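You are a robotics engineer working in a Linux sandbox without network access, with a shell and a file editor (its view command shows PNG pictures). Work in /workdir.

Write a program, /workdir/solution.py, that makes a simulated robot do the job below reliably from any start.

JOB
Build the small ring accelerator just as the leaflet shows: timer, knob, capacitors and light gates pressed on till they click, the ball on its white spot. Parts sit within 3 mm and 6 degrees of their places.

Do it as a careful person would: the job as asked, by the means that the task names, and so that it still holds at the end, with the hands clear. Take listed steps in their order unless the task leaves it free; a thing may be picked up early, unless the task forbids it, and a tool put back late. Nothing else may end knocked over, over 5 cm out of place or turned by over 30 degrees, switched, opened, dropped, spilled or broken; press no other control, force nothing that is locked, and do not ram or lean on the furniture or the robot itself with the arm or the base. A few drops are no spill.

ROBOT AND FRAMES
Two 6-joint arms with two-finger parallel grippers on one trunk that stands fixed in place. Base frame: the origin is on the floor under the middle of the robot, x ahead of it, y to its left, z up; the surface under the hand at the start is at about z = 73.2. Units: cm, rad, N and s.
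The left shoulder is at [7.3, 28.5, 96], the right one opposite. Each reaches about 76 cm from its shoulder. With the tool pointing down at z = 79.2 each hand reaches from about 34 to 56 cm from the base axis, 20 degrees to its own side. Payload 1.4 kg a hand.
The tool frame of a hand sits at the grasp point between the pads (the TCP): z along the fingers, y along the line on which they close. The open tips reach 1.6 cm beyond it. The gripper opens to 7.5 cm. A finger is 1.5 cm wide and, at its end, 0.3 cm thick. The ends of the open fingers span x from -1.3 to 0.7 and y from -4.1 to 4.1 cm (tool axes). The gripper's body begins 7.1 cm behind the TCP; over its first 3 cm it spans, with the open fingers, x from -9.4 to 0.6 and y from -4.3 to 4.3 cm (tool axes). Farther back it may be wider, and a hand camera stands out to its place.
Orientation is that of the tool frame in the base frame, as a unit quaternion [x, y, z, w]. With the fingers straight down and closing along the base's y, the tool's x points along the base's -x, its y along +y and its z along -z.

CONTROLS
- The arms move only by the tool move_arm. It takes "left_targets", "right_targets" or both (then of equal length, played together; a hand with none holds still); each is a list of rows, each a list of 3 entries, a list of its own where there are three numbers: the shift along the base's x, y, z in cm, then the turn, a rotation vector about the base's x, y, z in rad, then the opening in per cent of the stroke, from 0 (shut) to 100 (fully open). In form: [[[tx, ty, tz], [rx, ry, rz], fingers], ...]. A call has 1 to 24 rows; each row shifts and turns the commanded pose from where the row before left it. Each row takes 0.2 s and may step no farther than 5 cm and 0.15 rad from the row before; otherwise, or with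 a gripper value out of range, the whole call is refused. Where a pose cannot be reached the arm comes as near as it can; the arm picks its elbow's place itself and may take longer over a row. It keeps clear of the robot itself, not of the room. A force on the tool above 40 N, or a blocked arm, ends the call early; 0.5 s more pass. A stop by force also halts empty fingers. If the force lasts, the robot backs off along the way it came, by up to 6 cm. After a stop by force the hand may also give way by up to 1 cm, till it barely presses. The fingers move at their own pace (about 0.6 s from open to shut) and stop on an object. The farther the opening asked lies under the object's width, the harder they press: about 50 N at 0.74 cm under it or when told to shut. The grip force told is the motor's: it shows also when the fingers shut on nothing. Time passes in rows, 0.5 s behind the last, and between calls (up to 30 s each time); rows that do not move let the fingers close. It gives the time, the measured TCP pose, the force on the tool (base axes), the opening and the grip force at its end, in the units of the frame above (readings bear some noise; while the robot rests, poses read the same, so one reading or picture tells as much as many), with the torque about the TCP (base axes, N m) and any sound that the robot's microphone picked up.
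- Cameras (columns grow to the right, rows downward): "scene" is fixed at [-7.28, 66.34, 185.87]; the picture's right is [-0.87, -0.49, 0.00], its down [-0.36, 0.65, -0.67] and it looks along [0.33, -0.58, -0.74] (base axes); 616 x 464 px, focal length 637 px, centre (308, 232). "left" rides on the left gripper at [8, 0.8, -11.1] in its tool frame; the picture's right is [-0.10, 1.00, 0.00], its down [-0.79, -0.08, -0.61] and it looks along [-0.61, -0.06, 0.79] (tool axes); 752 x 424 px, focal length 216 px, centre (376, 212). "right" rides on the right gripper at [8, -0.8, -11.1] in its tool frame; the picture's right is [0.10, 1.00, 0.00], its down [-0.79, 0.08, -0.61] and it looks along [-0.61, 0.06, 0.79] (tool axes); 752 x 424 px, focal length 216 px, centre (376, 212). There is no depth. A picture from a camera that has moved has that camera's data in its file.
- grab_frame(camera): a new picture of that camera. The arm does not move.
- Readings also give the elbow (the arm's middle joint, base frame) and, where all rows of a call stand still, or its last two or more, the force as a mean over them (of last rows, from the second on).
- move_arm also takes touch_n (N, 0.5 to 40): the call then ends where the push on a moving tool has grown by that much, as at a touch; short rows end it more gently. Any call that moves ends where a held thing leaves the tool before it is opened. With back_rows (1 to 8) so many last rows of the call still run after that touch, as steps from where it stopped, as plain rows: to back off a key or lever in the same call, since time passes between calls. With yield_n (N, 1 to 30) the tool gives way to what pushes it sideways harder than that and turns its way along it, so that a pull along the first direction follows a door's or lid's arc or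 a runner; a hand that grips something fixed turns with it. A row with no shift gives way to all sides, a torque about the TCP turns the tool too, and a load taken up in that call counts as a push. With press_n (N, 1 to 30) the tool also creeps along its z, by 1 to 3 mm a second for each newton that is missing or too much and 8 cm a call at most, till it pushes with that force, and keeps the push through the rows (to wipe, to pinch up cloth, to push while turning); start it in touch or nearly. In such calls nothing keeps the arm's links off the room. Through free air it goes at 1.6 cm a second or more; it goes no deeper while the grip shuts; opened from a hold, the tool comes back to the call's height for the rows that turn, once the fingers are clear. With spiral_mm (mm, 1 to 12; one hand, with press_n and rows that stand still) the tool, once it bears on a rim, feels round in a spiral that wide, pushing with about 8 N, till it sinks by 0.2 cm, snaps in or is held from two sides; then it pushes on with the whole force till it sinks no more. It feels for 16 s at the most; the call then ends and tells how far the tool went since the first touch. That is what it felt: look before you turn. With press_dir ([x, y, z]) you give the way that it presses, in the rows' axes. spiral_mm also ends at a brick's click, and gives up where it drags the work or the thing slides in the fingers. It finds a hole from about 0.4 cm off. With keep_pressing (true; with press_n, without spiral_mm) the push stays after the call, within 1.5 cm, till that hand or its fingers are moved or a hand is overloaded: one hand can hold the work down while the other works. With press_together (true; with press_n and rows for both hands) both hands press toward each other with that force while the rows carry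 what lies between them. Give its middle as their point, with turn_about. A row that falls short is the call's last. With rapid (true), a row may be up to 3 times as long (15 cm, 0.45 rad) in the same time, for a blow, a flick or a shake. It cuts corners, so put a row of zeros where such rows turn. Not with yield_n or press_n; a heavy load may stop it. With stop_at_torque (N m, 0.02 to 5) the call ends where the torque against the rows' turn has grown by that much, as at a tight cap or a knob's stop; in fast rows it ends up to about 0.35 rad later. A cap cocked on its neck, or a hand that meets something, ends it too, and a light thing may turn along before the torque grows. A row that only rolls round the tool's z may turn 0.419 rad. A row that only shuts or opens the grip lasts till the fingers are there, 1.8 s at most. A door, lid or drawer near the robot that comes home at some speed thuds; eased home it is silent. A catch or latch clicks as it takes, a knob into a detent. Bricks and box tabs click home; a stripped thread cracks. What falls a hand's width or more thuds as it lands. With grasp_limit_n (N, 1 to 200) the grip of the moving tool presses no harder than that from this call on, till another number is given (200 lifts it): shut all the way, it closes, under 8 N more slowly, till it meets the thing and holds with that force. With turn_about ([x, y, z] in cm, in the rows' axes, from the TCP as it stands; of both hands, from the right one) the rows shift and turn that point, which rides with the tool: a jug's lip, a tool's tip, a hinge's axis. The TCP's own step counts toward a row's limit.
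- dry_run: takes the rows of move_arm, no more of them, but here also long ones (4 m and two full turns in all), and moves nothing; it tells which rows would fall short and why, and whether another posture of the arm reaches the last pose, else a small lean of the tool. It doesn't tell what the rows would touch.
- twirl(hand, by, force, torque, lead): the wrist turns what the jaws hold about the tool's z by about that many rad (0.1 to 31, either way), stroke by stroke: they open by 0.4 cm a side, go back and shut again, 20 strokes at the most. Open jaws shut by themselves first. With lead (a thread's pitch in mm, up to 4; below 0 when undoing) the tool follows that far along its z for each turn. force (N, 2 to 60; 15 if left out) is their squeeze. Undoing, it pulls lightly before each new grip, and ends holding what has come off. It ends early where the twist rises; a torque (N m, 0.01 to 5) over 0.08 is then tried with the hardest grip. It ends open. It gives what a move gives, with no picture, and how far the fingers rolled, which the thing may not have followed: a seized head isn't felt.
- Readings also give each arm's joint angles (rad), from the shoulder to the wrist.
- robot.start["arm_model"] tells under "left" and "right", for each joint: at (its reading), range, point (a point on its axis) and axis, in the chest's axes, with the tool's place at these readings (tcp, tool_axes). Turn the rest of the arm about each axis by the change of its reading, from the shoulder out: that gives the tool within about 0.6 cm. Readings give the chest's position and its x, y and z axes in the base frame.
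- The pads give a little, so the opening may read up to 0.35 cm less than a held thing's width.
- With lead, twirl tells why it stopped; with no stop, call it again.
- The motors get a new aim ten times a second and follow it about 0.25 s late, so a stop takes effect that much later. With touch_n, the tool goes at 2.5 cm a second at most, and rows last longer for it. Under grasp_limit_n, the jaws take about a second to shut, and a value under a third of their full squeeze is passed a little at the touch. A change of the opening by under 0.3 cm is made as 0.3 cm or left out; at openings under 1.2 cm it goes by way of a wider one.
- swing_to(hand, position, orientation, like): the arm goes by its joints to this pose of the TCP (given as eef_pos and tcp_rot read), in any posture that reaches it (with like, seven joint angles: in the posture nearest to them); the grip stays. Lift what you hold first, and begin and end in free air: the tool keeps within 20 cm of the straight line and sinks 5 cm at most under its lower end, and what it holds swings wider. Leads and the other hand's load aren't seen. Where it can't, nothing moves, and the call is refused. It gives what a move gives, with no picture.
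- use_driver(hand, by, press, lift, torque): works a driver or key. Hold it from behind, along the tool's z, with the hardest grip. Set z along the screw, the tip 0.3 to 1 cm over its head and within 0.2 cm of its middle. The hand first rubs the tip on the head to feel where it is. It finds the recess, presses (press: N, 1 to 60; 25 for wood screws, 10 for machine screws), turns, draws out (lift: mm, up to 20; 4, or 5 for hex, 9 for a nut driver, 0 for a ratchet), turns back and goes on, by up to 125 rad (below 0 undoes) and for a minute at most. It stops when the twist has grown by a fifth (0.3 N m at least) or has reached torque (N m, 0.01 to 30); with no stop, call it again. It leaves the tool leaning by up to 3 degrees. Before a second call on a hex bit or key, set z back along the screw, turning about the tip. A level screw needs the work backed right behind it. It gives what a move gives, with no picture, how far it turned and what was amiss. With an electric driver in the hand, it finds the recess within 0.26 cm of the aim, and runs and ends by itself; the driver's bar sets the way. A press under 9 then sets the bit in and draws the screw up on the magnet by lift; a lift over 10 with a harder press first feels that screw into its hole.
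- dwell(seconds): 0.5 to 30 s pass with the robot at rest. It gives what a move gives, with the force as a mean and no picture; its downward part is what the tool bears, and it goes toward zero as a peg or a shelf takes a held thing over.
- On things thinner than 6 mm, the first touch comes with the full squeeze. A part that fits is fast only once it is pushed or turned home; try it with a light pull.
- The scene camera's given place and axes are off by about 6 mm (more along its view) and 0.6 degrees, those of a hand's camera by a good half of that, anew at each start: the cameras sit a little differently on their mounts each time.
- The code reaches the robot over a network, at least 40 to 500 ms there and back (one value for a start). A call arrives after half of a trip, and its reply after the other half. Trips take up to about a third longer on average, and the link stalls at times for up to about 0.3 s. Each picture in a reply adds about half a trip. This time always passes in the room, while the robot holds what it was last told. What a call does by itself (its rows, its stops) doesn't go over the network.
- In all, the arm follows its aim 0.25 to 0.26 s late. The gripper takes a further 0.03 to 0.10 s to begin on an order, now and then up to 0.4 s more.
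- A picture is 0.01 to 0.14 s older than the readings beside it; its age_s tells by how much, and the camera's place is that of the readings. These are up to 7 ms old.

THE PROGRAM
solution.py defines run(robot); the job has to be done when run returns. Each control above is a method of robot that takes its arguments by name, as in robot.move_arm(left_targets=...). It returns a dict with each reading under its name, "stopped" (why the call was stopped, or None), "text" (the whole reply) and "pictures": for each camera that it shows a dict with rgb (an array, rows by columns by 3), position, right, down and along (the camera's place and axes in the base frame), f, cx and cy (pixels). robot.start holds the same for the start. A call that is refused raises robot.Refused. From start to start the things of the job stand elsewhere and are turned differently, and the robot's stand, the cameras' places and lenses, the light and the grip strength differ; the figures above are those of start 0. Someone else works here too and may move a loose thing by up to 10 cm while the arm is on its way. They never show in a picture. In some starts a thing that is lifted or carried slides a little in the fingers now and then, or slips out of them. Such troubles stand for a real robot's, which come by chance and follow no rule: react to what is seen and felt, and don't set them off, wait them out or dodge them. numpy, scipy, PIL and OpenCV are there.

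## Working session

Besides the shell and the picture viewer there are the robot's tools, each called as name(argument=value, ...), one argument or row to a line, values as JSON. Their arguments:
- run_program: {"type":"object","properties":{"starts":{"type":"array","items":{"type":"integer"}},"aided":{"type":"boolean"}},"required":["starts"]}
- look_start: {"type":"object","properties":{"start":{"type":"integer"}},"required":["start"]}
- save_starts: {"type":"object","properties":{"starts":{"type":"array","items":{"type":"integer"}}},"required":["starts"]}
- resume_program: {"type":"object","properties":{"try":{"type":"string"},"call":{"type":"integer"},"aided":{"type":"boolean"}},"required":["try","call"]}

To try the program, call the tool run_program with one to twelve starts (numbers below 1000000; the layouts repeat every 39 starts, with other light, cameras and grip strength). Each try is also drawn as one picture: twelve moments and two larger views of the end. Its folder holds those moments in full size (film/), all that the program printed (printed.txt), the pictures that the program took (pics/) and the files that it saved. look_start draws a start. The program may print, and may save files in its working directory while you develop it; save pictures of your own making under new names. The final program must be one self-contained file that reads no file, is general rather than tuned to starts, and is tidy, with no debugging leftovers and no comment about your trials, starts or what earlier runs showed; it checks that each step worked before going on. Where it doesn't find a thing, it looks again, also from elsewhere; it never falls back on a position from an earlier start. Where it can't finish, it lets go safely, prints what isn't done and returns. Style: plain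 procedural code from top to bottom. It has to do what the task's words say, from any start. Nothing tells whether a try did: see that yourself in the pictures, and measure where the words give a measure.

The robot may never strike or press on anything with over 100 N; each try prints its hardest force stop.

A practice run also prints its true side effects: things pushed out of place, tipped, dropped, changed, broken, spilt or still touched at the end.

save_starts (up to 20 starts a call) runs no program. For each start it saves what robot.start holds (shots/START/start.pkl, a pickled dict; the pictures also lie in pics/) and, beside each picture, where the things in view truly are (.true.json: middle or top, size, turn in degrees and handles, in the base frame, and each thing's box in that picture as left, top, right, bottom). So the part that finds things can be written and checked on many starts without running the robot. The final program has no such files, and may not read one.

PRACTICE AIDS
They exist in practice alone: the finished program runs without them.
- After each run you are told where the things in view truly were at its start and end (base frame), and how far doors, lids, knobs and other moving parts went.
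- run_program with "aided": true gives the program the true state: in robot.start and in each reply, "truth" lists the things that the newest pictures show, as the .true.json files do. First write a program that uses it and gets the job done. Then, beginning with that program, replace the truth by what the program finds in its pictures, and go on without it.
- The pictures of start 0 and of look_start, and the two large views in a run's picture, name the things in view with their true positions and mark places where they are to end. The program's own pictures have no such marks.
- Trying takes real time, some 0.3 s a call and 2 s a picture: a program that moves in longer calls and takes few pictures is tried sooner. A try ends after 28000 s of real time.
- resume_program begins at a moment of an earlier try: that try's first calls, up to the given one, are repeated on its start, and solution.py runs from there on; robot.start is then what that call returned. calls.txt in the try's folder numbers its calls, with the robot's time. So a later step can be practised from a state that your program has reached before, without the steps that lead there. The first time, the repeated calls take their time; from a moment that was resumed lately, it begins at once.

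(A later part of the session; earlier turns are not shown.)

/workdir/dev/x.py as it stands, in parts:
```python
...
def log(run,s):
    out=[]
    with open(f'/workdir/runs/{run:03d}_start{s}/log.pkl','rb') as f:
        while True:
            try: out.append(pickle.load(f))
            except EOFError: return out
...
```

```bash
cd /workdir && cat src/6_plan.py && cat dev/hooks.py && sed -n '/^def make_kind/,$p' src/2_shapes.py | head -230
```

```text
# ---------------------------------------------------------------- planning
# A move takes one part with one grasp either to its place or to a stop on the mat.

MARGINS = np.array([(0.2, np.inf), (0.4, 1.5), (0.8, 0.5), (1.6, 0.2)])
STOP_COST = 3.0
PLAY = {"take": 1.0, "fetch": 2.2, "stop": 1.0, "place": 0.6}
# To fetch a far part the jaws may meet it askew; it turns to lie flat between them.
SKEWS = [(shift(z=1) @ turn("z", roll * DEG) @ turn("x", lean * DEG) @ shift(z=-1), 1 + np.hypot(roll, lean) / 8)
         for roll in (-24, -12, 0, 12, 24) for lean in (-24, -12, 0, 12, 24) if 0 < np.hypot(roll, lean) < 30]


def relief_levels(part):
    heights = relief(part)
    return np.array([widened(heights, margin) for margin in MARGINS[:, 0]])


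def opened_hands(arm, openings):
    shut = hand_cloud(arm, 0)
    return shut + np.minimum(openings, STROKE)[:, None, None] * (hand_cloud(arm, 1) - shut)


def posture_costs(arm, kind, tools, q, purpose):
    """Joints near their limits and leaning tools are poor; at a place, so is a slanting view."""
    costs = 8 * (0.16 - slack(q)).clip(0)
    if purpose != "place":
        return costs + 0.4 * np.arccos(-tools[:, 2, 2].clip(-1, 1)) ** 2
    lean = np.arccos(-tools[:, 2, 2].clip(-1, 1))
    slant = np.arccos(tools[:, 2, :3] @ unit(arm.mount[:3, 3]))
    return costs + (lean / (0.3 if kind.clicks else 0.5)) ** 2 + 1.5 * slant ** 2


def viable_grasps(kind, T, purpose, skew=np.eye(4)):
    """The twins and grasps that come from above and clear both the part itself and its ground."""
    own = np.full(RELIEF_SIZE, MAT_TOP - 0.4, np.float32)
    raise_relief(own, kind.shape, T)
    tools = (T @ kind.twins)[:, None] @ (kind.tools @ skew)
    twin, grasp = np.nonzero((tools[..., 2, 2] < -0.45) & (abs(tools[..., 2, 1]) < 0.3))
    free = headroom(own, carry(tools[twin, grasp], opened_hands(world.arms[0], kind.widths[grasp] + PLAY[purpose]))) > 0
    return twin[free], grasp[free]


def grasp_costs(kind, T, levels, purpose, skew=np.eye(4), viable=None):
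    """For each arm and grasp: its cost on a part with pose T, and on which twin of that pose."""
    twin, grasp = viable or viable_grasps(kind, T, purpose, skew)
    tools = (T @ kind.twins)[twin] @ kind.tools[grasp] @ skew
    costs = np.full((2, len(kind.twins), len(kind.tools)), np.inf)
    for arm, table in zip(world.arms, costs):
        q, raised = joints_for(arm, np.array([tools, shift(z=2 + kind.engage) @ tools]))
        k = np.flatnonzero((slack(q) > 0.04) & (slack(raised) > 0.03))
        if len(k):
            points = carry(tools[k], opened_hands(arm, kind.widths[grasp[k]] + PLAY[purpose]))
            rooms = headroom(levels, points)
            cost = posture_costs(arm, kind, tools[k], q[k], purpose) + 3 * (0.4 - rooms[0]).clip(0)
            cost += np.where(rooms < 0.12, MARGINS[:, 1:], 0).sum(0)
            table[twin[k], grasp[k]] = np.where(headroom(levels[-1], arm_cloud(arm, q[k])) > 0.5, cost, np.inf)
    return costs.min(1), costs.argmin(1)


def stops_for(kind, rest, levels):
    """Poses in which a part can be set down on free bits of the mat."""
    free = (levels[0] < MAT_TOP + 0.05) & on_mat(RELIEF_X, RELIEF_Y, 0.5)
    room = cv2.distanceTransform(free.astype(np.uint8), cv2.DIST_L2, 5) * GRAIN
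    stops, points = [], kind.shape.points[::2]
    for arms in (world.arms, world.arms[1:]):
        away = np.max([abs(np.hypot(RELIEF_X - arm.base[0, 3], RELIEF_Y - arm.base[1, 3]) - 36) for arm in arms], 0)
        merit = np.where(room > 2.5, np.minimum(room, kind.radius + 5) - 0.3 * (away - 4).clip(0), -np.inf)
        for _ in range(5):
            cell = np.unravel_index(merit.argmax(), merit.shape)
            if np.isfinite(merit[cell]):
                x, y = RELIEF_X[cell], RELIEF_Y[cell]
                merit[np.hypot(RELIEF_X - x, RELIEF_Y - y) < 4] = -np.inf
                poses = shift(x, y, MAT_TOP) @ turn("z", np.arange(0, 360 / len(kind.twins), 30) * DEG) @ rest
                clouds = carry(poses, points)
                stops += list(poses[(headroom(levels[2], clouds) > -0.1) & on_mat(clouds[..., 0], clouds[..., 1], 0.3).all(1)])
    return stops


def rests_of(kind):
    """The ways in which a part may be set down; any will do for a kind that has been upset."""
    return kind.rests if kind.name in world.upset else kind.rests[:kind.usual_rests]


def free_places(kind):
    return [place for place in kind.places if all(part.place is not place for part in world.parts)]


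def plan_move(part, places):
    """The first move of the cheapest way to bring a part to one of the places or, without any, out of the way."""
    kind, levels = part.kind, relief_levels(part)
    ways = [(*grasp_costs(kind, part.pose, levels, "take"), np.eye(4), 0.0)]
    if (ways[0][0] + kind.costs + part.blame).min() > 3:
        ways += [(*grasp_costs(kind, part.pose, levels, "fetch", skew), skew, cost) for skew, cost in SKEWS]
    offers = np.array([costs + extra for costs, _, _, extra in ways])
    taking = offers.min(0) + kind.costs + part.blame
    if not np.isfinite(taking).any():
        return None
    ends = [board_pose() @ shift(z=kind.drop) @ place for place in places]
    tables = [grasp_costs(kind, T, levels, "place") for T in ends]
    totals = np.array([costs for costs, _ in tables] + [np.full(taking.shape, np.inf)])
    stop_cost = STOP_COST + part.stops
    if (taking + totals).min() > taking.min() + totals.min() + stop_cost + 0.5 or not np.isfinite(totals).any():
        for rest in rests_of(kind):
            viable = viable_grasps(kind, shift(30, 0, MAT_TOP) @ rest, "stop")
            stops = [T for T in stops_for(kind, rest, levels) if places or norm(T[:2, 3] - part.pose[:2, 3]) > 8]
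            tables += [grasp_costs(kind, T, levels, "stop", viable=viable) for T in stops]
            ends += stops
        at_stops = np.array([costs for costs, _ in tables[len(places):]]).reshape(-1, *taking.shape)
        direct = totals[:-1]
        onward = np.full(len(at_stops), np.inf if places else 0.0)
        for _ in range(4):
            totals = np.concatenate([direct, at_stops + stop_cost + onward[:, None, None], totals[-1:]])
            onward = np.minimum(onward, (at_stops + kind.costs + totals.min(0)).min((1, 2)))
    end, a, g = np.unravel_index((taking + totals).argmin(), totals.shape)
    if not np.isfinite(taking[a, g] + totals[end, a, g]):
        return None
    _, twins, skew, askew = ways[offers[:, a, g].argmin()]
    twin_here, twin_there = kind.twins[twins[a, g]], kind.twins[tables[end][1][a, g]]
    return Record(part=part, arm=world.arms[a], index=(a, g), grasp=twin_here @ kind.tools[g], skew=skew,
                  width=kind.widths[g], play=PLAY["fetch" if askew else "take"], twin=twin_there @ inverse(twin_here),
                  place=places[end] if end < len(places) else None, end=ends[end], cost=taking[a, g] + totals[end, a, g])


def blame_for(move):
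    """What a move that fails adds to the cost of its grasp and of those like it."""
    kind, (a, g) = move.part.kind, move.index
    unlike = norm(((kind.twins @ kind.tools[g])[:, None] - kind.tools)[..., :3, :].reshape(len(kind.twins), -1, 12)).min(0)
    return np.outer(np.where(np.arange(2) == a, 1, 0.3), np.exp(-unlike ** 2))


def in_the_way(part):
    """The nearest loose part of the kit without which this one could be moved."""
    others = [other for other in world.parts if other is not part and other.pose is not None and other.kind.places]
    for other in sorted(others, key=lambda other: norm(other.pose[:3, 3] - part.pose[:3, 3]))[:4]:
        T, other.pose = other.pose, None
        move = plan_move(part, free_places(part.kind))
        other.pose = T
        if move is not None:
            return other
    return None


def stop_for_load(arm):
    """The best stop for the part as it sits in the hand."""
    kind = Record(**{**vars(arm.load.kind), "tools": inverse(arm.in_hand)[None], "widths": np.array([arm.width])})
    levels, a, offers = relief_levels(arm.load), int(arm is world.arms[1]), []
    for rest in rests_of(kind):
        viable = viable_grasps(kind, shift(30, 0, MAT_TOP) @ rest, "stop")
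        for T in stops_for(kind, rest, levels):
            costs, twins = grasp_costs(kind, T, levels, "stop", viable=viable)
            offers.append((costs[a, 0], T @ kind.twins[twins[a, 0]]))
    cost, T = min(offers, key=lambda offer: offer[0], default=(np.inf, None))
    if not np.isfinite(cost):
        raise Trouble("there is no room to set the part down")
    return T


# ---- development hooks
import pickle, os, time, sys, traceback
np.set_printoptions(precision=2, suppress=True, linewidth=200)
LOG = []
T0 = time.time()
SHOW = Record(n=0, on=True, pic=0, call=0)
def note(*a):
    with open('notes.txt', 'a') as f: print(f"[{time.time()-T0:.0f}s c{SHOW.call} p{SHOW.pic}]", *[round(float(v), 2) if isinstance(v, (float, np.floating)) else v for v in a], file=f if SHOW.on else sys.stdout)
def overlay(view, items, screens=(), z=None, size=520):
    rgb = (view.light.clip(0, 1) ** (1 / 2.2) * 255).astype(np.uint8)
    uvs = [visible_edges(view, s, T, screens).pixels for s, T in items]
    a = np.concatenate(uvs + [np.zeros((0, 2))])
    if not len(a): a = np.array([[0, 0], view.size])
    crop = np.r_[np.maximum(a.min(0) - 22, 0), np.minimum(a.max(0) + 22, view.size)].astype(int)
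    z = z or min(6, size / max(crop[2:] - crop[:2]) if max(crop[2:] - crop[:2]) < 300 else 1.6)
    im = cv2.resize(rgb[crop[1]:crop[3], crop[0]:crop[2]], None, fx=z, fy=z, interpolation=cv2.INTER_CUBIC)
    for uv, col in zip(uvs, [(0, 255, 255), (255, 0, 255), (255, 255, 0)] * 9):
        for u, v in (uv - crop[:2] + .5) * z - .5: cv2.circle(im, (int(round(u * 16)), int(round(v * 16))), 12, col, -1, cv2.LINE_AA, 4)
    return im[::-1, ::-1].copy()
def show(tag, view, shape, fit, screens=()):
    if not SHOW.on or fit is None: return
    os.makedirs('show', exist_ok=True); SHOW.n += 1
    im = overlay(view, [(shape, fit.pose)], screens)
    cv2.putText(im, f"p{SHOW.pic} {tag} {fit.score:.2f}", (4, 16), 0, .5, (255, 255, 255), 1)
    cv2.imwrite(f'show/{SHOW.pic:03d}_{SHOW.n:04d}_{tag}.jpg', im[:, :, ::-1])
class Logged:
    def __init__(s, r):
        s.r = r; s.start = r.start; s.Refused = r.Refused; s.keep('start', {}, r.start)
    def keep(s, name, kw, r):
        d = {k: r[k] for k in r.keys() if k != 'pictures'}; d['call'] = name; d['args'] = kw
        if r.get('pictures'):
            d['pictures'] = {c: {k: (cv2.imencode('.png', np.asarray(p[k]))[1] if k == 'rgb' else p[k]) for k in p.keys()} for c, p in r['pictures'].items()}
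        if hasattr(world, 'state'): d['state'] = world.state.copy()
        if name == 'grab_frame': d['world'] = world_dict()
        with open('log.pkl', 'ab') as f: pickle.dump(d, f)
        if 'truth' in d: SHOW.truth = d['truth']
    def __getattr__(s, name):
        def call(**kw):
            SHOW.call += 1; SHOW.pic += name == 'grab_frame'
            r = getattr(s.r, name)(**kw); s.keep(name, kw, r)
            odd = [l for l in r['text'].split('\n') if l and not l.startswith(('left_', 'right_', 'chest', 'time', 'stops so far', 'right joints', 'left joints')) and 'as much as was asked' not in l]
            if odd and name != 'grab_frame': note('TEXT', odd)
            return r
        return call
_run = run
def run(robot):
    try: _run(Logged(robot))
    except Exception as e: note(traceback.format_exc()); print('CRASH', repr(e))
    import resource; note('END', 'cpu', time.process_time(), 'MB', resource.getrusage(resource.RUSAGE_SELF).ru_maxrss // 1024)
def world_dict():
    d = {k: v for k, v in world.__dict__.items() if k not in ('robot', 'reply', 'built', 'fixed', 'parts', 'arms')}
    def place(p): return None if p.place is None else [q is p.place for q in p.kind.places].index(True)
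    d['parts'] = [{**p.__dict__, 'kind': p.kind.name, 'place': place(p), 'blame': 0} for p in world.parts]
    d['arms'] = [{**a.__dict__, 'load': None if a.load is None else [p is a.load for p in world.parts].index(True)} for a in world.arms]
    d['SHOW'] = (SHOW.call, SHOW.pic)
    return d
def save_world():
    """a checkpoint to resume from"""
    os.makedirs('cp', exist_ok=True)
    pickle.dump(world_dict(), open(f'cp/{SHOW.call:04d}.pkl', 'wb')); note('CHECKPOINT', SHOW.call)
try: START = int(os.getcwd().split('_start')[-1])
except ValueError: START = 0
CAP = Record(time=1e9, troubles=3)
def checkpoint(kind):
    save_world()
    return time.time() - T0 > CAP.time or sum(p.failures for p in world.parts if p.kind is kind) >= CAP.troubles
def set_up_resume(robot, path):
    load_world(robot, path)
    read_arms(robot.start)
    for arm in world.arms: arm.aim = stated_tool(arm, arm.q)
def load_world(robot, path):
    d = pickle.load(open(path, 'rb')) if isinstance(path, str) else dict(path); SHOW.call, SHOW.pic = d.pop('SHOW')
    world.__dict__.update(d); world.robot = robot
    world.parts = [Record(**p) for p in d['parts']]
    for p in world.parts:
        p.kind = [k for k in BY_SIZE if k.name == p.kind][0]
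        if p.place is not None: p.place = p.kind.places[p.place]
    world.arms = [Record(**a) for a in d['arms']]
    for a in world.arms:
        if a.load is not None: a.load = world.parts[a.load]
    world.fixed = fixed_relief()
    world.built = joined([(BARE_BOARD, shift())] + [(p.kind.shape, p.place) for p in world.parts if p.place is not None])
def make_kind(name, colour, shape, middle, grasps, places, turns=1, downs=((0, 0, -1),), engage=0.0, clicks=False, drop=0.0, berth=0.0):
    """A kind of part.

    It looks the same after so many turns about z and goes home over the length engage. It may be let
    go up to drop above its place, and is kept a berth along its x while it passes its neighbours.
    """
    others = [down for down in np.r_[np.eye(3), -np.eye(3)[2 * (turns > 1):]] if tuple(down) not in downs]
    tools, widths, costs = (np.array(column) for column in zip(*grasps)) if grasps else ([], [], [])
    return Record(name=name, colour=colour, shape=shape, middle=np.array(middle, float), places=places,
                  tools=tools, widths=widths, costs=costs, twins=turn("z", np.arange(turns) * 2 * PI / turns),
                  rests=np.array([rest_pose(shape, middle, down) for down in [*downs, *others]]), usual_rests=len(downs),
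                  radius=norm(np.concatenate(shape.solids) - middle).max(), engage=engage, clicks=clicks, drop=drop, berth=berth)


def coil_kind(colour, yaw):
    grasps = (pinches("y", 4.6, [(0, 0, 2.9)]) + pinches("y", 3.2, [(-3.1, 0, 1.8), (3.1, 0, 1.8)], 1.5)
              + pinches("z", 4.6, [(0, 0, 2.6)], 1))
    return make_kind(colour + " coil", colour, coil_shape(), (0, -0.1, 2.0), grasps, [turn("z", yaw) @ shift(y=-8)], engage=PIN_HEIGHT)


def curve_kind():
    grasps = []
    for angle, cost in ((0, 0), (-15, 0.7), (15, 0.7), (-30, 1.8), (30, 1.8)):
        frame = shift(x=-8) @ turn("z", angle * DEG) @ shift(x=8)
        grasps += pinches("x", 3.2, [(0, 0, 1.5)], cost, frame)
    places = [shift(x) @ turn("z", k * PI / 2) @ CURVE_MIDDLE for k, x in enumerate((5, -5, -5, 5))]
    return make_kind("track curve", "grey", curve_shape(), (-0.7, 0, 1.2), grasps + pinches("z", TRACK_HEIGHT, [(0, 0, 1.3)], 1),
                     places, engage=TRACK_HEIGHT, berth=0.15)


def ball_kind():
    kind = make_kind("ball", "pale", ball_shape(), (0, 0, 0), [], [shift(3.5, -8, 1.92 + BALL_RADIUS)], 24, drop=0.6)
    kind.tools = np.array([turn("y", PI) @ shift(x, 0, depth - FINGER_TIP) for x, depth in ((0.05, 0.38), (-0.25, 0.3))])
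    kind.widths, kind.costs = np.full(2, 2 * BALL_RADIUS), np.array([0, 1.5])
    kind.twins = np.concatenate([kind.twins @ turn("y", pitch * DEG) for pitch in range(-50, 31, 10)])
    kind.rests = shift(z=[BALL_RADIUS])
    return kind


SIDEWAYS = ((1, 0, 0), (0, 0, -1))
TIMER = make_kind("timer", "purple", timer_shape(), (0, 0, 1.2),
                  pinches("y", 4, [(0, 0, 1.6)]) + pinches("y", 4, [(-1.5, 0, 1.6), (1.5, 0, 1.6)], 1)
                  + pinches("x", 6.4, [(0, 0, 1.6)], 1) + pinches("z", TIMER_HEIGHT, [(-0.5, 0, 1.2)], 1),
                  [shift()], engage=SOCKET_HEIGHT, clicks=True)
CAPACITOR = make_kind("capacitor", "red", capacitor_shape(), (0, 0, 1.7),
                      pinches("y", 4, [(0, 0, 1.8)]) + pinches("y", 4, [(x, 0, z) for x in (-0.5, 0.5) for z in (1.8, 2.6)], 0.3, step=5)
                      + pinches("x", 2.2, [(0, 0, 2.2)]) + pinches("z", 3.4, [(0, 0, 1.7)], 0.3),
                      [shift(x=-7.6), shift(x=7.6)], 2, SIDEWAYS, SOCKET_HEIGHT, True)
KNOB = make_kind("knob", "pale", knob_shape(), (0, 0, 0.85), pinches("y", 1.94, [(0, 0, 1.1)]) + pinches("z", 1.7, [(0, 0, 0.85)], 1),
                 [shift(SHAFT_X, 0, TIMER_HEIGHT + 0.23)], 24, engage=1.2, clicks=True)
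ORANGE_COIL, BLUE_COIL, CURVE, BALL = coil_kind("orange", 0), coil_kind("blue", PI), curve_kind(), ball_kind()
CLIP = make_kind("lock clip", "yellow", clip_shape(), (0, 0, 1.2),
                 pinches("x", 1.2, [(0, 0, 2.4)]) + pinches("y", 1.44, [(0, 0, 2.4)]) + pinches("x", 1.2, [(0, 0, 2.8)], 0.3)
                 + pinches("y", 1.44, [(0, 0, 2.85)], 0.3) + pinches("z", 3.28, [(0, 0, 1.64)], 1),
                 [shift(x, y, EYELET_HEIGHT) @ turn("z", 0 if y else PI / 2)
                  for x, y in ((-5, -10.7), (5, -10.7), (-5, 10.7), (5, 10.7), (-15.7, 0), (15.7, 0))],
                 2, engage=PIN_HEIGHT - EYELET_HEIGHT)
GATE = make_kind("light gate", "dark", gate_shape(), (0, 0, 1.75),
                 pinches("y", 3.4, [(0, 0, 2.05)]) + pinches("y", 3.4, [(x, 0, 2.15) for x in (-0.45, -0.2, 0.2, 0.45)], 0.4, step=5)
                 + pinches("x", 1.3, [(0, 0, 2.2)]) + pinches("z", 2.78, [(x, y, 1.39) for x in (-0.3, 0.3) for y in (-1.21, 1.21)], 2),
                 [shift(-3.5, -8, TRACK_HEIGHT), shift(3.5, 8, TRACK_HEIGHT)], 2, SIDEWAYS, 0.55, True)
DISC = make_kind("green disc", "lime", disc_shape(), (0, 0, 0.3), [], [], 24)
STEPS = [CAPACITOR, TIMER, KNOB, BLUE_COIL, ORANGE_COIL, CURVE, CLIP, GATE, BALL]
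```

```bash
cd /workdir && cat dev/x7.py && cat dev/ed.py dev/m.sh dev/n.sh && sed -n '/^def fit_edges/,/^def gripper_mask/p' src/3_fit.py | head -90; ls runs | tail -30
```

```text
from off import *
import collections
S.note=lambda *a:None
D=pickle.load(open('/tmp/hand.pkl','rb'))
def hyp(v,arm,H,doubt):
    back,pads=inverse(calibration(arm)[1]),shift(z=1); kind=arm.load.kind
    downs=np.c_[[-arm.origin[2,:3],-(tool_now(arm)@H)[2,:3]],np.zeros((2,3))]; sl=downs.T@downs
    tight=doubt+0.1**2*sl
    wide=doubt+0.4**2*sl+restated(spread((0.1,0.04,0.1),np.array([1.5,6,1.5])*DEG),inverse(H)@pads)
    T=back@H; ev,sc=setting(v,arm.load,T,0.5)
    kept=rated(v,kind,fit_edges(v,kind.shape,T,tight,sc,MEDIUM[1:]),tight,ev)
    starts=[back@pads@turn('y',a*DEG)@inverse(pads)@H@nudge(d*downs.mean(0)) for a in (0,-9,9) for d in (0,0.3,0.6)]
    fits=[rated(v,kind,fit_edges(v,kind.shape,T,wide,sc,MEDIUM[1:],st),wide,ev) for st in starts]
    fits+=[fit_part(v,kind,T,wide,ev,sc,st) for st in starts[::3]]
    for f in fits: g=gap(T,f.pose); f.far=g@np.linalg.inv(wide)@g
    return kept,fits,kept.support/max(kept.score,1e-3)
res=[]; rng=np.random.default_rng(0)
for run,s,n,e,(H,doubt) in D:
    S.load_world(None,e['world']); arm=[a for a in world.arms if a.load is not None][0]; v=make_view(arm,decode(e['pictures'][arm.name])); kind=arm.load.kind
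    mount=calibration(arm)[1]; foot=shift(*(kind.middle*[1,1,0]))
    for case,(d,a) in enumerate(((0,0),(0.2,0),(0.5,0),(0.3,rng.choice([-8,8])))):
        if kind is BALL: a=0
        H1=shift(z=1)@turn('y',a*DEG)@shift(z=-1)@H@shift(*arm.origin[2,:3]*d)
        arm.in_hand=H1
        kept,fits,tot=hyp(v,arm,H1,doubt)
        def err(f):
            M=mount@f.pose; g=(M@foot)[:3,3]-(H@foot)[:3,3]
            return np.r_[g*10,0 if kind is BALL else np.degrees(np.arccos(min(1,M[:3,2]@H[:3,2])))]
        res.append((kind.name,case,(s,n),[(f.match,f.support/tot if tot else 0,f.score,getattr(f,'far',0),err(f)) for f in [kept]+fits]))
pickle.dump(res,open('/tmp/res.pkl','wb'))
def sub(f,a,b,n=1):
    f='/workdir/'+f; s=open(f).read(); assert a in s,(f,a); open(f,'w').write(s.replace(a,b) if n==0 else s.replace(a,b,n))
def between(f,a,b,new):
    """replace from the start of a up to (not including) b"""
    f='/workdir/'+f; s=open(f).read(); i=s.index(a); j=len(s) if b is None else s.index(b,i+1); open(f,'w').write(s[:i]+new+s[j:])
#!/bin/bash
# m.sh run start : the moves and troubles
cd /workdir/runs/$(printf %03d $1)_start$2
grep -E 'MOVE|TROUBLE|END|SLID|stuck|felt|held at|pressed|Error|still moving' notes.txt | sed -E 's/^\[[0-9]+s /[/; s/ +/ /g; s/\[ /[/g; s/ \]/]/g; s/(\.[0-9])[0-9]+/\1/g; s/(held at|felt|pressed|stuck)( True| False)? \[([^ ]+ [^ ]+ [^ ]+)[^]]*\]/\1\2 [\3]/' | cut -c1-130
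#!/bin/bash
# n.sh run start [from-call [to-call]] : notes without the noise
cd /workdir/runs/$(printf %03d $1)_start$2
awk -v a=${3:-0} -v b=${4:-99999} '{c=$2; sub(/^c/,"",c); if ($1 !~ /^\[/ || (c+0>=a && c+0<=b)) print}' notes.txt | grep -v -e '\] seen' -e '\] learn' -e CHECKPOINT | sed -E 's/^\[[0-9]+s /[/; s/ +/ /g; s/\[ /[/g; s/(\.[0-9])[0-9]+/\1/g' | cut -c1-170
def fit_edges(view, shape, T, doubt, screens=(), search=MEDIUM, start=None, finder=None):
    """Fits a shape whose pose in the camera's frame is T with covariance doubt.

    Gives the fitted pose, the share of the edges that were found, and what they tell of the pose.
    """
    prior = np.linalg.inv(doubt)
    fit = Record(pose=T if start is None else start, score=0.0, information=np.zeros((6, 6)), support=0.0)
    for reach, tolerance in search:
        edges = visible_edges(view, shape, fit.pose, screens)
        if len(edges.points) < 8:
            return Record(pose=T, score=0.0, information=np.zeros((6, 6)), support=0.0)
        offsets, strengths = (finder or partial(edge_candidates, view.light))(edges, reach)
        merit = np.sqrt(np.minimum(strengths / 0.15, 1).clip(0)) * (strengths > 0.012)
        rows = np.arange(len(offsets))
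        # Blur makes things look a little larger or smaller, which must not be taken for their distance.
        swell = ((edges.pixels - edges.pixels.mean(0)) * edges.normals).sum(1) / norm(edges.pixels.std(0))
        for _ in range(5):
            seen = carry(fit.pose, edges.points)
            misses = offsets - ((project(view, seen) - edges.pixels) * edges.normals).sum(1)[:, None]
            match = merit * np.exp(-0.5 * np.minimum((misses / tolerance) ** 2, 50))
            best = match.argmax(1)
            weights = edges.weights * match[rows, best]
            depth = seen[:, 2:]
            pull = np.c_[edges.normals, -(edges.normals * seen[:, :2]).sum(1, keepdims=True) / depth]
            pull = (pull * view.focal / depth) @ fit.pose[:3, :3]
            jacobian = np.c_[pull, np.cross(edges.points, pull)]
            trust = weights / max(tolerance, 1) ** 2
            weighted = (jacobian.T - np.outer(jacobian.T @ (trust * swell), swell) / (trust @ swell ** 2 + 1 / 0.5 ** 2)) * trust
            fit.information = weighted @ jacobian
            step = np.linalg.solve(fit.information + prior, weighted @ misses[rows, best] - prior @ gap(T, fit.pose))
            fit.pose = fit.pose @ nudge(step)
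        fit.support = weights.sum()
        fit.score = fit.support / edges.weights.sum()
    return fit


def convex_mask(view, solids, T, mask, value=1, corner=(0, 0)):
    """Paints solids, with pose T in the camera's frame, into a mask that begins at a corner of the picture."""
    for solid in solids:
        seen = carry(T, solid)
        if seen[:, 2].max() > 1:
            seen[:, 2] = seen[:, 2].clip(1)
            hull = cv2.convexHull(np.round((project(view, seen) - corner) * 16).astype(np.int32))
            cv2.fillConvexPoly(mask, hull, value, cv2.LINE_8, 4)
    return mask


def grown(mask, radius):
    return cv2.dilate(mask, cv2.getStructuringElement(cv2.MORPH_ELLIPSE, (2 * radius + 1,) * 2))


def camera_of(picture):
    return pose(picture["position"], np.transpose([picture["right"], picture["down"], picture["along"]]))


def make_view(arm, picture):
    """A hand camera's picture in linear light, with its calibrated pose."""
    rgb = np.asarray(picture["rgb"])[:, :, :3]
    return Record(arm=arm, q=arm.q, pose=camera_at(arm, arm.q), opening=arm.opening, shades=None, gripper=None,
                  light=cv2.GaussianBlur((rgb.astype(np.float32) / 255) ** 2.2, (0, 0), 0.5),
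                  focal=picture["f"], centre=np.array([picture["cx"], picture["cy"]]) - 0.5,
                  size=np.array(rgb.shape[1::-1]))


def gripper_screen(view):
    return gripper_shape(view.opening), inverse(calibration(view.arm)[1])


def gripper_mask(view):
004_start4
005_start4
006_start4
007_start0
007_start1
007_start2
007_start3
008_start0
008_start15
008_start16
008_start19
008_start5
008_start6
008_start7
008_start8
009_start7
010_start0
010_start16
010_start6
010_start7
011_start7
012_start0
012_start1
012_start19
012_start2
012_start3
012_start4
012_start5
012_start6
012_start7
```

```bash
cd /workdir && sed -n '1,/^def make_kind/p' src/2_shapes.py | sed -n '/^PIN_HEIGHT\|^TRACK\|^BOARD_HALF\|^SOCKET/,$p' | head -170
```

```text
BOARD_HALF, MAT_HALF = (17.6, 12.8), (19.41, 49.92)
PINS = [(a * x, b * y) for x, y in ((3.8, 10.7), (6.2, 10.7), (15.7, 1.2)) for a in (-1, 1) for b in (-1, 1)]
PIN_HEIGHT, SOCKET_HEIGHT, TRACK_HEIGHT, EYELET_HEIGHT, TIMER_HEIGHT, SHAFT_X = 1.9, 0.6, 2.57, 0.57, 2.35, 1.94


def board_shape(outline_only=False):
    s = sketch(0.3)
    x, y = BOARD_HALF
    add_box(s, -x, x, -y, y, MAT_TOP - BOARD_TOP, 0, foot=0)
    if outline_only:
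        return finished(s)
    for side in (-1, 1):
        for radius in (6.32, 9.72):
            add_edge(s, (-5, side * radius, 0), (5, side * radius, 0), drawn=1)
            add_arc(s, shift(x=5 * side) @ turn("z", -side * PI / 2), radius, 0, PI, drawn=1)
        add_path(s, rectangle(-2.18, 2.18, side * 10.83, side * 12.2, 0))
    for pin in PINS:
        add_drum(s, shift(*pin), 0.3, PIN_HEIGHT - 0.3, top=0, foot=0)
        s.solids[-1] = cylinder(shift(*pin), 0.3, PIN_HEIGHT)
    for x, half in ((0, 3.56), (-7.6, 1.46), (7.6, 1.46)):
        x0, x1, y = x - half, x + half, 2.36
        add_box(s, x0, x1, -y, y, 0, SOCKET_HEIGHT, solid=False)
        add_box(s, x0 + 0.3, x1 - 0.3, 0.3 - y, y - 0.3, 0, SOCKET_HEIGHT, solid=False)
        for wall in ((x0, x0 + 0.3, -y, y), (x1 - 0.3, x1, -y, y), (x0, x1, -y, 0.3 - y), (x0, x1, y - 0.3, y)):
            s.solids.append(block(*wall, 0, SOCKET_HEIGHT))
    return finished(s)


def mat_shape():
    s = sketch(1.0)
    x, y = MAT_HALF
    add_path(s, rectangle(-x, x, -y, y, 0))
    return finished(s)


PROFILE = [(-1.6, 0), (-1.6, TRACK_HEIGHT), (-0.78, TRACK_HEIGHT), (-0.44, 1.92),
           (0.44, 1.92), (0.78, TRACK_HEIGHT), (1.6, TRACK_HEIGHT), (1.6, 0)]
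PROFILE_WEIGHTS = (0.5, 1, 1, 0.5, 0.5, 1, 1, 0.5)


def track_solids(a, b):
    """The two walls and the floor of the track between two of its cross-sections."""
    return [np.array([end[i] for end in (a, b) for i in piece]) for piece in ((0, 1, 2, 3), (4, 5, 6, 7), (0, 3, 4, 7))]


def coil_shape():
    s = sketch()
    axis = shift(z=2.6) @ turn("y", PI / 2)
    for side in (-1, 1):
        inner, outer = ([(side * x, y, z) for y, z in PROFILE] for x in (1.8, 4.95))
        add_path(s, outer)
        for a, b, weight in zip(inner, outer, PROFILE_WEIGHTS):
            add_edge(s, a, b, weight)
        s.solids += track_solids(inner, outer) + [block(side * 3.8 - 0.55, side * 3.8 + 0.55, -2.3, -1.6, 0, EYELET_HEIGHT)]
        add_drum(s, axis @ shift(z=side * 1.5), 2.3, side * 0.3)
        add_eyelet(s, side * 3.8, -2.7, 0.88, EYELET_HEIGHT)
        add_drum(s, shift(-3.5, side * 1.21, TRACK_HEIGHT), 0.17, 0.55, top=0, foot=0, own_colour=False)
    add_drum(s, axis @ shift(z=-1.5), 2.0, 3.0, top=0, foot=0, own_colour=False)
    return finished(s)


def curve_shape():
    """A quarter circle of track, with its origin in its own middle."""
    s = sketch()
    angles = np.linspace(0.0075, PI / 2 - 0.0075, 13)
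    for (y, z), weight in zip(PROFILE, PROFILE_WEIGHTS):
        add_arc(s, shift(z=z), 8 + y, angles[0], angles[-1], weight)
    sections = [list(carry(T, [(8 + y, 0, z) for y, z in PROFILE])) for T in turn("z", angles)]
    for a, b in zip(sections, sections[1:]):
        s.solids += track_solids(a, b)
    for end, order in ((0, [0, 1, 2]), (-1, [1, 0, 2])):
        add_path(s, sections[end])
        add_eyelet(s, *np.array([10.7, 1.2])[order[:2]], 0.88, EYELET_HEIGHT)
        s.solids.append(block(9.4, 10.3, 0.65, 1.75, 0, EYELET_HEIGHT)[:, order])
    return joined([(finished(s), inverse(CURVE_MIDDLE))])


CURVE_MIDDLE = turn("z", PI / 4) @ shift(x=8)


def clip_shape():
    s = sketch(0.15)
    add_box(s, -0.6, 0.6, -0.72, 0.72, 0, 3.28, foot=0.5)
    for side in (-1, 1):
        add_eyelet(s, side * 1.2, 0, 0.82, 0.72)
    return finished(s)


def gate_shape():
    s = sketch(0.15)
    add_box(s, -0.65, 0.65, -1.7, 1.7, 1.36, 2.78)
    add_arc(s, shift(z=2.81), 0.28, weight=0.5)
    s.patches.append((cylinder(shift(z=2.8), 0.4, 0), None))
    for side in (-1, 1):
        add_box(s, -0.62, 0.62, side * 0.82, side * 1.69, 0.91, 1.36)
        add_drum(s, shift(y=side * 1.21), 0.41, 0.91, top=0)
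    return finished(s)


def capacitor_shape():
    s = sketch()
    add_box(s, -1.1, 1.1, -2, 2, 0, 3.4)
    s.patches += [(np.array(rectangle(-0.7, 0.7, -1.6, 1.6, 3.4)), None)]
    return finished(s)


def timer_shape():
    s = sketch()
    add_box(s, -3.2, 3.2, -2, 2, 0, TIMER_HEIGHT, foot=0.7)
    display = rectangle(-2.8, 0.6, -0.4, 1.2, TIMER_HEIGHT)
    add_path(s, display)
    s.patches += [(np.array(rectangle(-2.8, 0.6, -1.7, -0.6, TIMER_HEIGHT)), None), (np.array(display), (0, 0, 1))]
    add_drum(s, shift(SHAFT_X, 0, TIMER_HEIGHT), 0.6, 0.23, foot=0, own_colour=False)
    add_drum(s, shift(SHAFT_X, 0, TIMER_HEIGHT + 0.23), 0.27, 1.2, top=0, foot=0, own_colour=False)
    return finished(s)


def knob_shape():
    s = sketch(0.12)
    add_drum(s, shift(), 0.97, 1.7, foot=0.7)
    s.patches.append((cylinder(shift(), 0.3, 0), (0, 0, -1)))
    return finished(s)


BALL_RADIUS = 0.7


def ball_shape():
    """The bright part of the mirror ball. Each sample stands for the outline in one direction."""
    s = sketch(0.12)
    directions = [(turn("z", 2.4 * k) @ turn("y", np.arccos(1 - (k + 0.5) / 30)))[:3, 2] for k in range(60)]
    s.samples = [np.r_[0, 0, 0.22, d, 0.52, 2, 0.6] for d in directions]
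    s.solids.append(0.54 * np.array(directions) + [0, 0, 0.22])
    return finished(s)


def disc_shape():
    s = sketch()
    add_drum(s, shift(), 2.1, 0.7, foot=0.5)
    return finished(s)


FINGER_TIP = 1.55
FINGER_SECTIONS = np.array([(FINGER_TIP, -0.73, 0.3), (-1.1, -2.55, 0.76), (-4.9, -5.2, 2.35), (-6.2, -9.4, 2.55)])


def finger_shape(side):
    """One finger in the tool's frame with the gripper shut; sections are z, far x and thickness."""
    s = sketch(0.15)
    flank = [(0.6, side * y, z) for z, _, y in FINGER_SECTIONS]
    add_path(s, flank, closed=False)
    add_path(s, [(0.6, side * 0.33, -5.35), (0.6, -side * 0.06, FINGER_TIP), flank[0]], closed=False)
    add_path(s, [(0.6, -side * 0.06, FINGER_TIP), (-0.73, 0, FINGER_TIP), (-4.71, 0, -4.3)], closed=False)
    sections = [rectangle(x, 0.6, side * 0.02, side * y, z) for z, x, y in FINGER_SECTIONS]
    for section in sections[1:]:
        section[1] = (0.6, side * 0.3, section[1][2])
    s.solids = [np.array(a + b) for a, b in zip(sections, sections[1:])]
    return finished(s)


def palm_shape():
    s = sketch()
    s.solids = [block(-9.4, 0.6, -4.7, 4.7, -10.1, -6.0), cylinder(shift(-4.4, 0, -22), 3.4, 12)]
    return finished(s)


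FINGERS = {side: finger_shape(side) for side in (-1, 1)}
PALM = palm_shape()
BARE_BOARD = board_shape()
MAT_EDGE = mat_shape()
```

```bash
cd /workdir && grep -n -B3 -i "left the tool" runs/0{08,09,10,11,12}_start*/notes.txt | cut -c1-200 | head -50; cat dev/x.py | head -30
```

```text
runs/012_start2/notes.txt-181-[272s c126 p36]    settle [-2.33  0.38 -0.35  0.02  0.03  0.06]
runs/012_start2/notes.txt-182-[273s c127 p36]    settle [ 2.85 -0.09  4.82 -0.07 -0.63  0.05]
runs/012_start2/notes.txt-183-[276s c129 p36]   shut 4.41 60.2 [ 0.64  1.36 -0.08 -0.02 -0.05 -0.06]
runs/012_start2/notes.txt:184:[279s c130 p36] TEXT ['stopped in row 5 (right hand): the held thing left the tool; the commanded pose is now the measured one']
runs/012_start2/notes.txt:185:[279s c130 p36] TROUBLE the arm has not arrived: stopped in row 5 (right hand): the held thing left the tool; the commanded pose is now the measured one
--
runs/012_start7/notes.txt-244-[432s c175 p45]    lower [ 1.2   0.18 -7.85 -0.08 -0.33 -0.08] lag [1.05 0.04 0.5 ] [0.6 0.1 1.2]
runs/012_start7/notes.txt-245-[435s c177 p46]    refit 0.77 0.68 [ 1.07  1.19 -0.42 -0.3   0.68  0.24] free -0.0 [ 0.96  1.42  0.6  -0.23  0.69  0.34]
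runs/012_start7/notes.txt-246-[436s c178 p46]   shut 3.28 59.0 [-1.63  0.44 -1.07  0.05  0.15  0.43]
runs/012_start7/notes.txt:247:[448s c180 p46] TEXT ['stopped in row 2 (right hand): the held thing left the tool; the commanded pose is now the measured one']
runs/012_start7/notes.txt:248:[448s c180 p46] TROUBLE the arm has not arrived: stopped in row 2 (right hand): the held thing left the tool; the commanded pose is now the measured one
import pickle,sys
def log(run,s):
    out=[]
    with open(f'/workdir/runs/{run:03d}_start{s}/log.pkl','rb') as f:
        while True:
            try: out.append(pickle.load(f))
            except EOFError: return out
if __name__=='__main__':
    L=log(12,0)
    e=[e for e in L if e['call']=='grab_frame'][38]
    for t in e['truth']: print(str(t)[:260])
    print([ (e['text']) for e in L if e['call']=='move_arm' and 'spiral_mm' in e['args']][0])
```

```bash
cd /workdir/dev && cat > e1.py <<'EOF'
from x import *
import numpy as np
np.set_printoptions(precision=1,suppress=True)
for s,rng in ((2,range(128,133)),(7,range(177,183))):
    L=log(12,s)
    for k in rng:
        e=L[k]; print(s,k,e['call'],e.get('time_s'),np.array(e.get('right_eef_pos',0)),e.get('right_opening'),len(e['args'].get('right_targets',[])),e.get('stopped'))
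EOF
python e1.py; ./m.sh 12 2 | head -20
```

```text
2 128 move_arm 167.0 [ 52.3 -33.5  76.5] 5.56 1 None
2 129 move_arm 168.5 [ 52.2 -33.5  76.6] 4.41 1 None
2 130 move_arm 170.3 [ 51.9 -33.4  82.7] 0.0 21 stopped in row 5 (right hand): the held thing left the tool; the commanded pose is now the measured one
2 131 dwell 171.3 [ 51.9 -33.4  82.7] 0.0 0 None
2 132 dwell 172.4 [ 51.9 -33.4  82.7] 0.0 0 None
7 177 grab_frame None 0 None 0 None
7 178 move_arm 246.4 [ 53.1 -58.1  74.7] 3.28 1 None
7 179 move_arm 252.1 [ 28.6 -57.6  82.9] 3.28 24 None
7 180 move_arm 253.4 [ 28.5 -57.5  78.8] 0.0 2 stopped in row 2 (right hand): the held thing left the tool; the commanded pose is now the measured one
7 181 dwell 254.6 [ 28.5 -57.5  78.8] 0.0 0 None
7 182 dwell 255.7 [ 28.5 -57.5  78.8] 0.0 0 None
[c51 p23] MOVE timer right [37.6 -31.7 74.3] 6.4 1.0 to [42.6 -13.1 74.2] True 1.8 [-0.0 0.0 -1.]
[c72 p27] held at [-0.9 0.5 0.4] False
[c76 p27] pressed True [-1.3 0.5 1.3] [-6.6 -1.2 17.4]
[c82 p28] MOVE knob right [58.6 -40.4 74.0] 1.9 1.0 to [40.6 -13.1 76.7] True 1.1 [0.0 0.1 -0.9]
[c85 p29] MOVE knob right [59.0 -40.6 74.0] 1.9 1.0 to [40.6 -13.1 76.7] True 2.9 [0.0 -0.1 -0.9]
[c109 p33] held at [-0.0 0.1 -0.7] False
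[c112 p33] pressed True [0.4 -0.7 0.4] [2. -0.4 13.8]
[c118 p34] MOVE blue coil right [53.7 -33.2 75.1] 4.6 1.0 to [50.2 -36.9 73.2] False 3.4 [0.1 0.0 -0.9]
[c130 p36] TROUBLE the arm has not arrived: stopped in row 5 (right hand): the held thing left the tool; the commanded pose is now
[c134 p37] MOVE blue coil right [53.1 -32.4 75.1] 4.6 1.0 to [50.2 -36.9 73.2] False 3.4 [0. -0.0 -1.]
[c158 p40] MOVE blue coil right [50.3 -36.9 75.2] 4.6 1.0 to [42.5 -21.1 74.2] True 0.4 [-0. -0.1 -0.9]
[c183 p44] held at [0.0 -0.6 0.3] False
[c189 p45] MOVE orange coil right [37.4 -44.4 75.2] 4.6 1.0 to [42.6 -5.1 74.2] True 0.5 [0. 0. -1.]
[c216 p49] held at [-0.3 -0.2 0.4] False
[c222 p50] MOVE light gate right [30.0 -32.4 73.8] 3.4 1.0 to [30.7 -53.9 73.2] False 5.2 [0.2 -0.5 -0.8]
[c244 p53] MOVE light gate right [31.2 -53.8 74.9] 3.4 1.0 to [46.1 -5.1 76.7] True 0.7 [0. -0. -1.]
[c266 p57] held at [-8.1 -5.0 -19.6] False
[c268 p58] stuck [-6.9 -3.4 -18.9]
[c279 p59] held at [-5.1 -3.3 -16.5] False
[c281 p60] stuck [-3.8 -3.2 -11.9]
```

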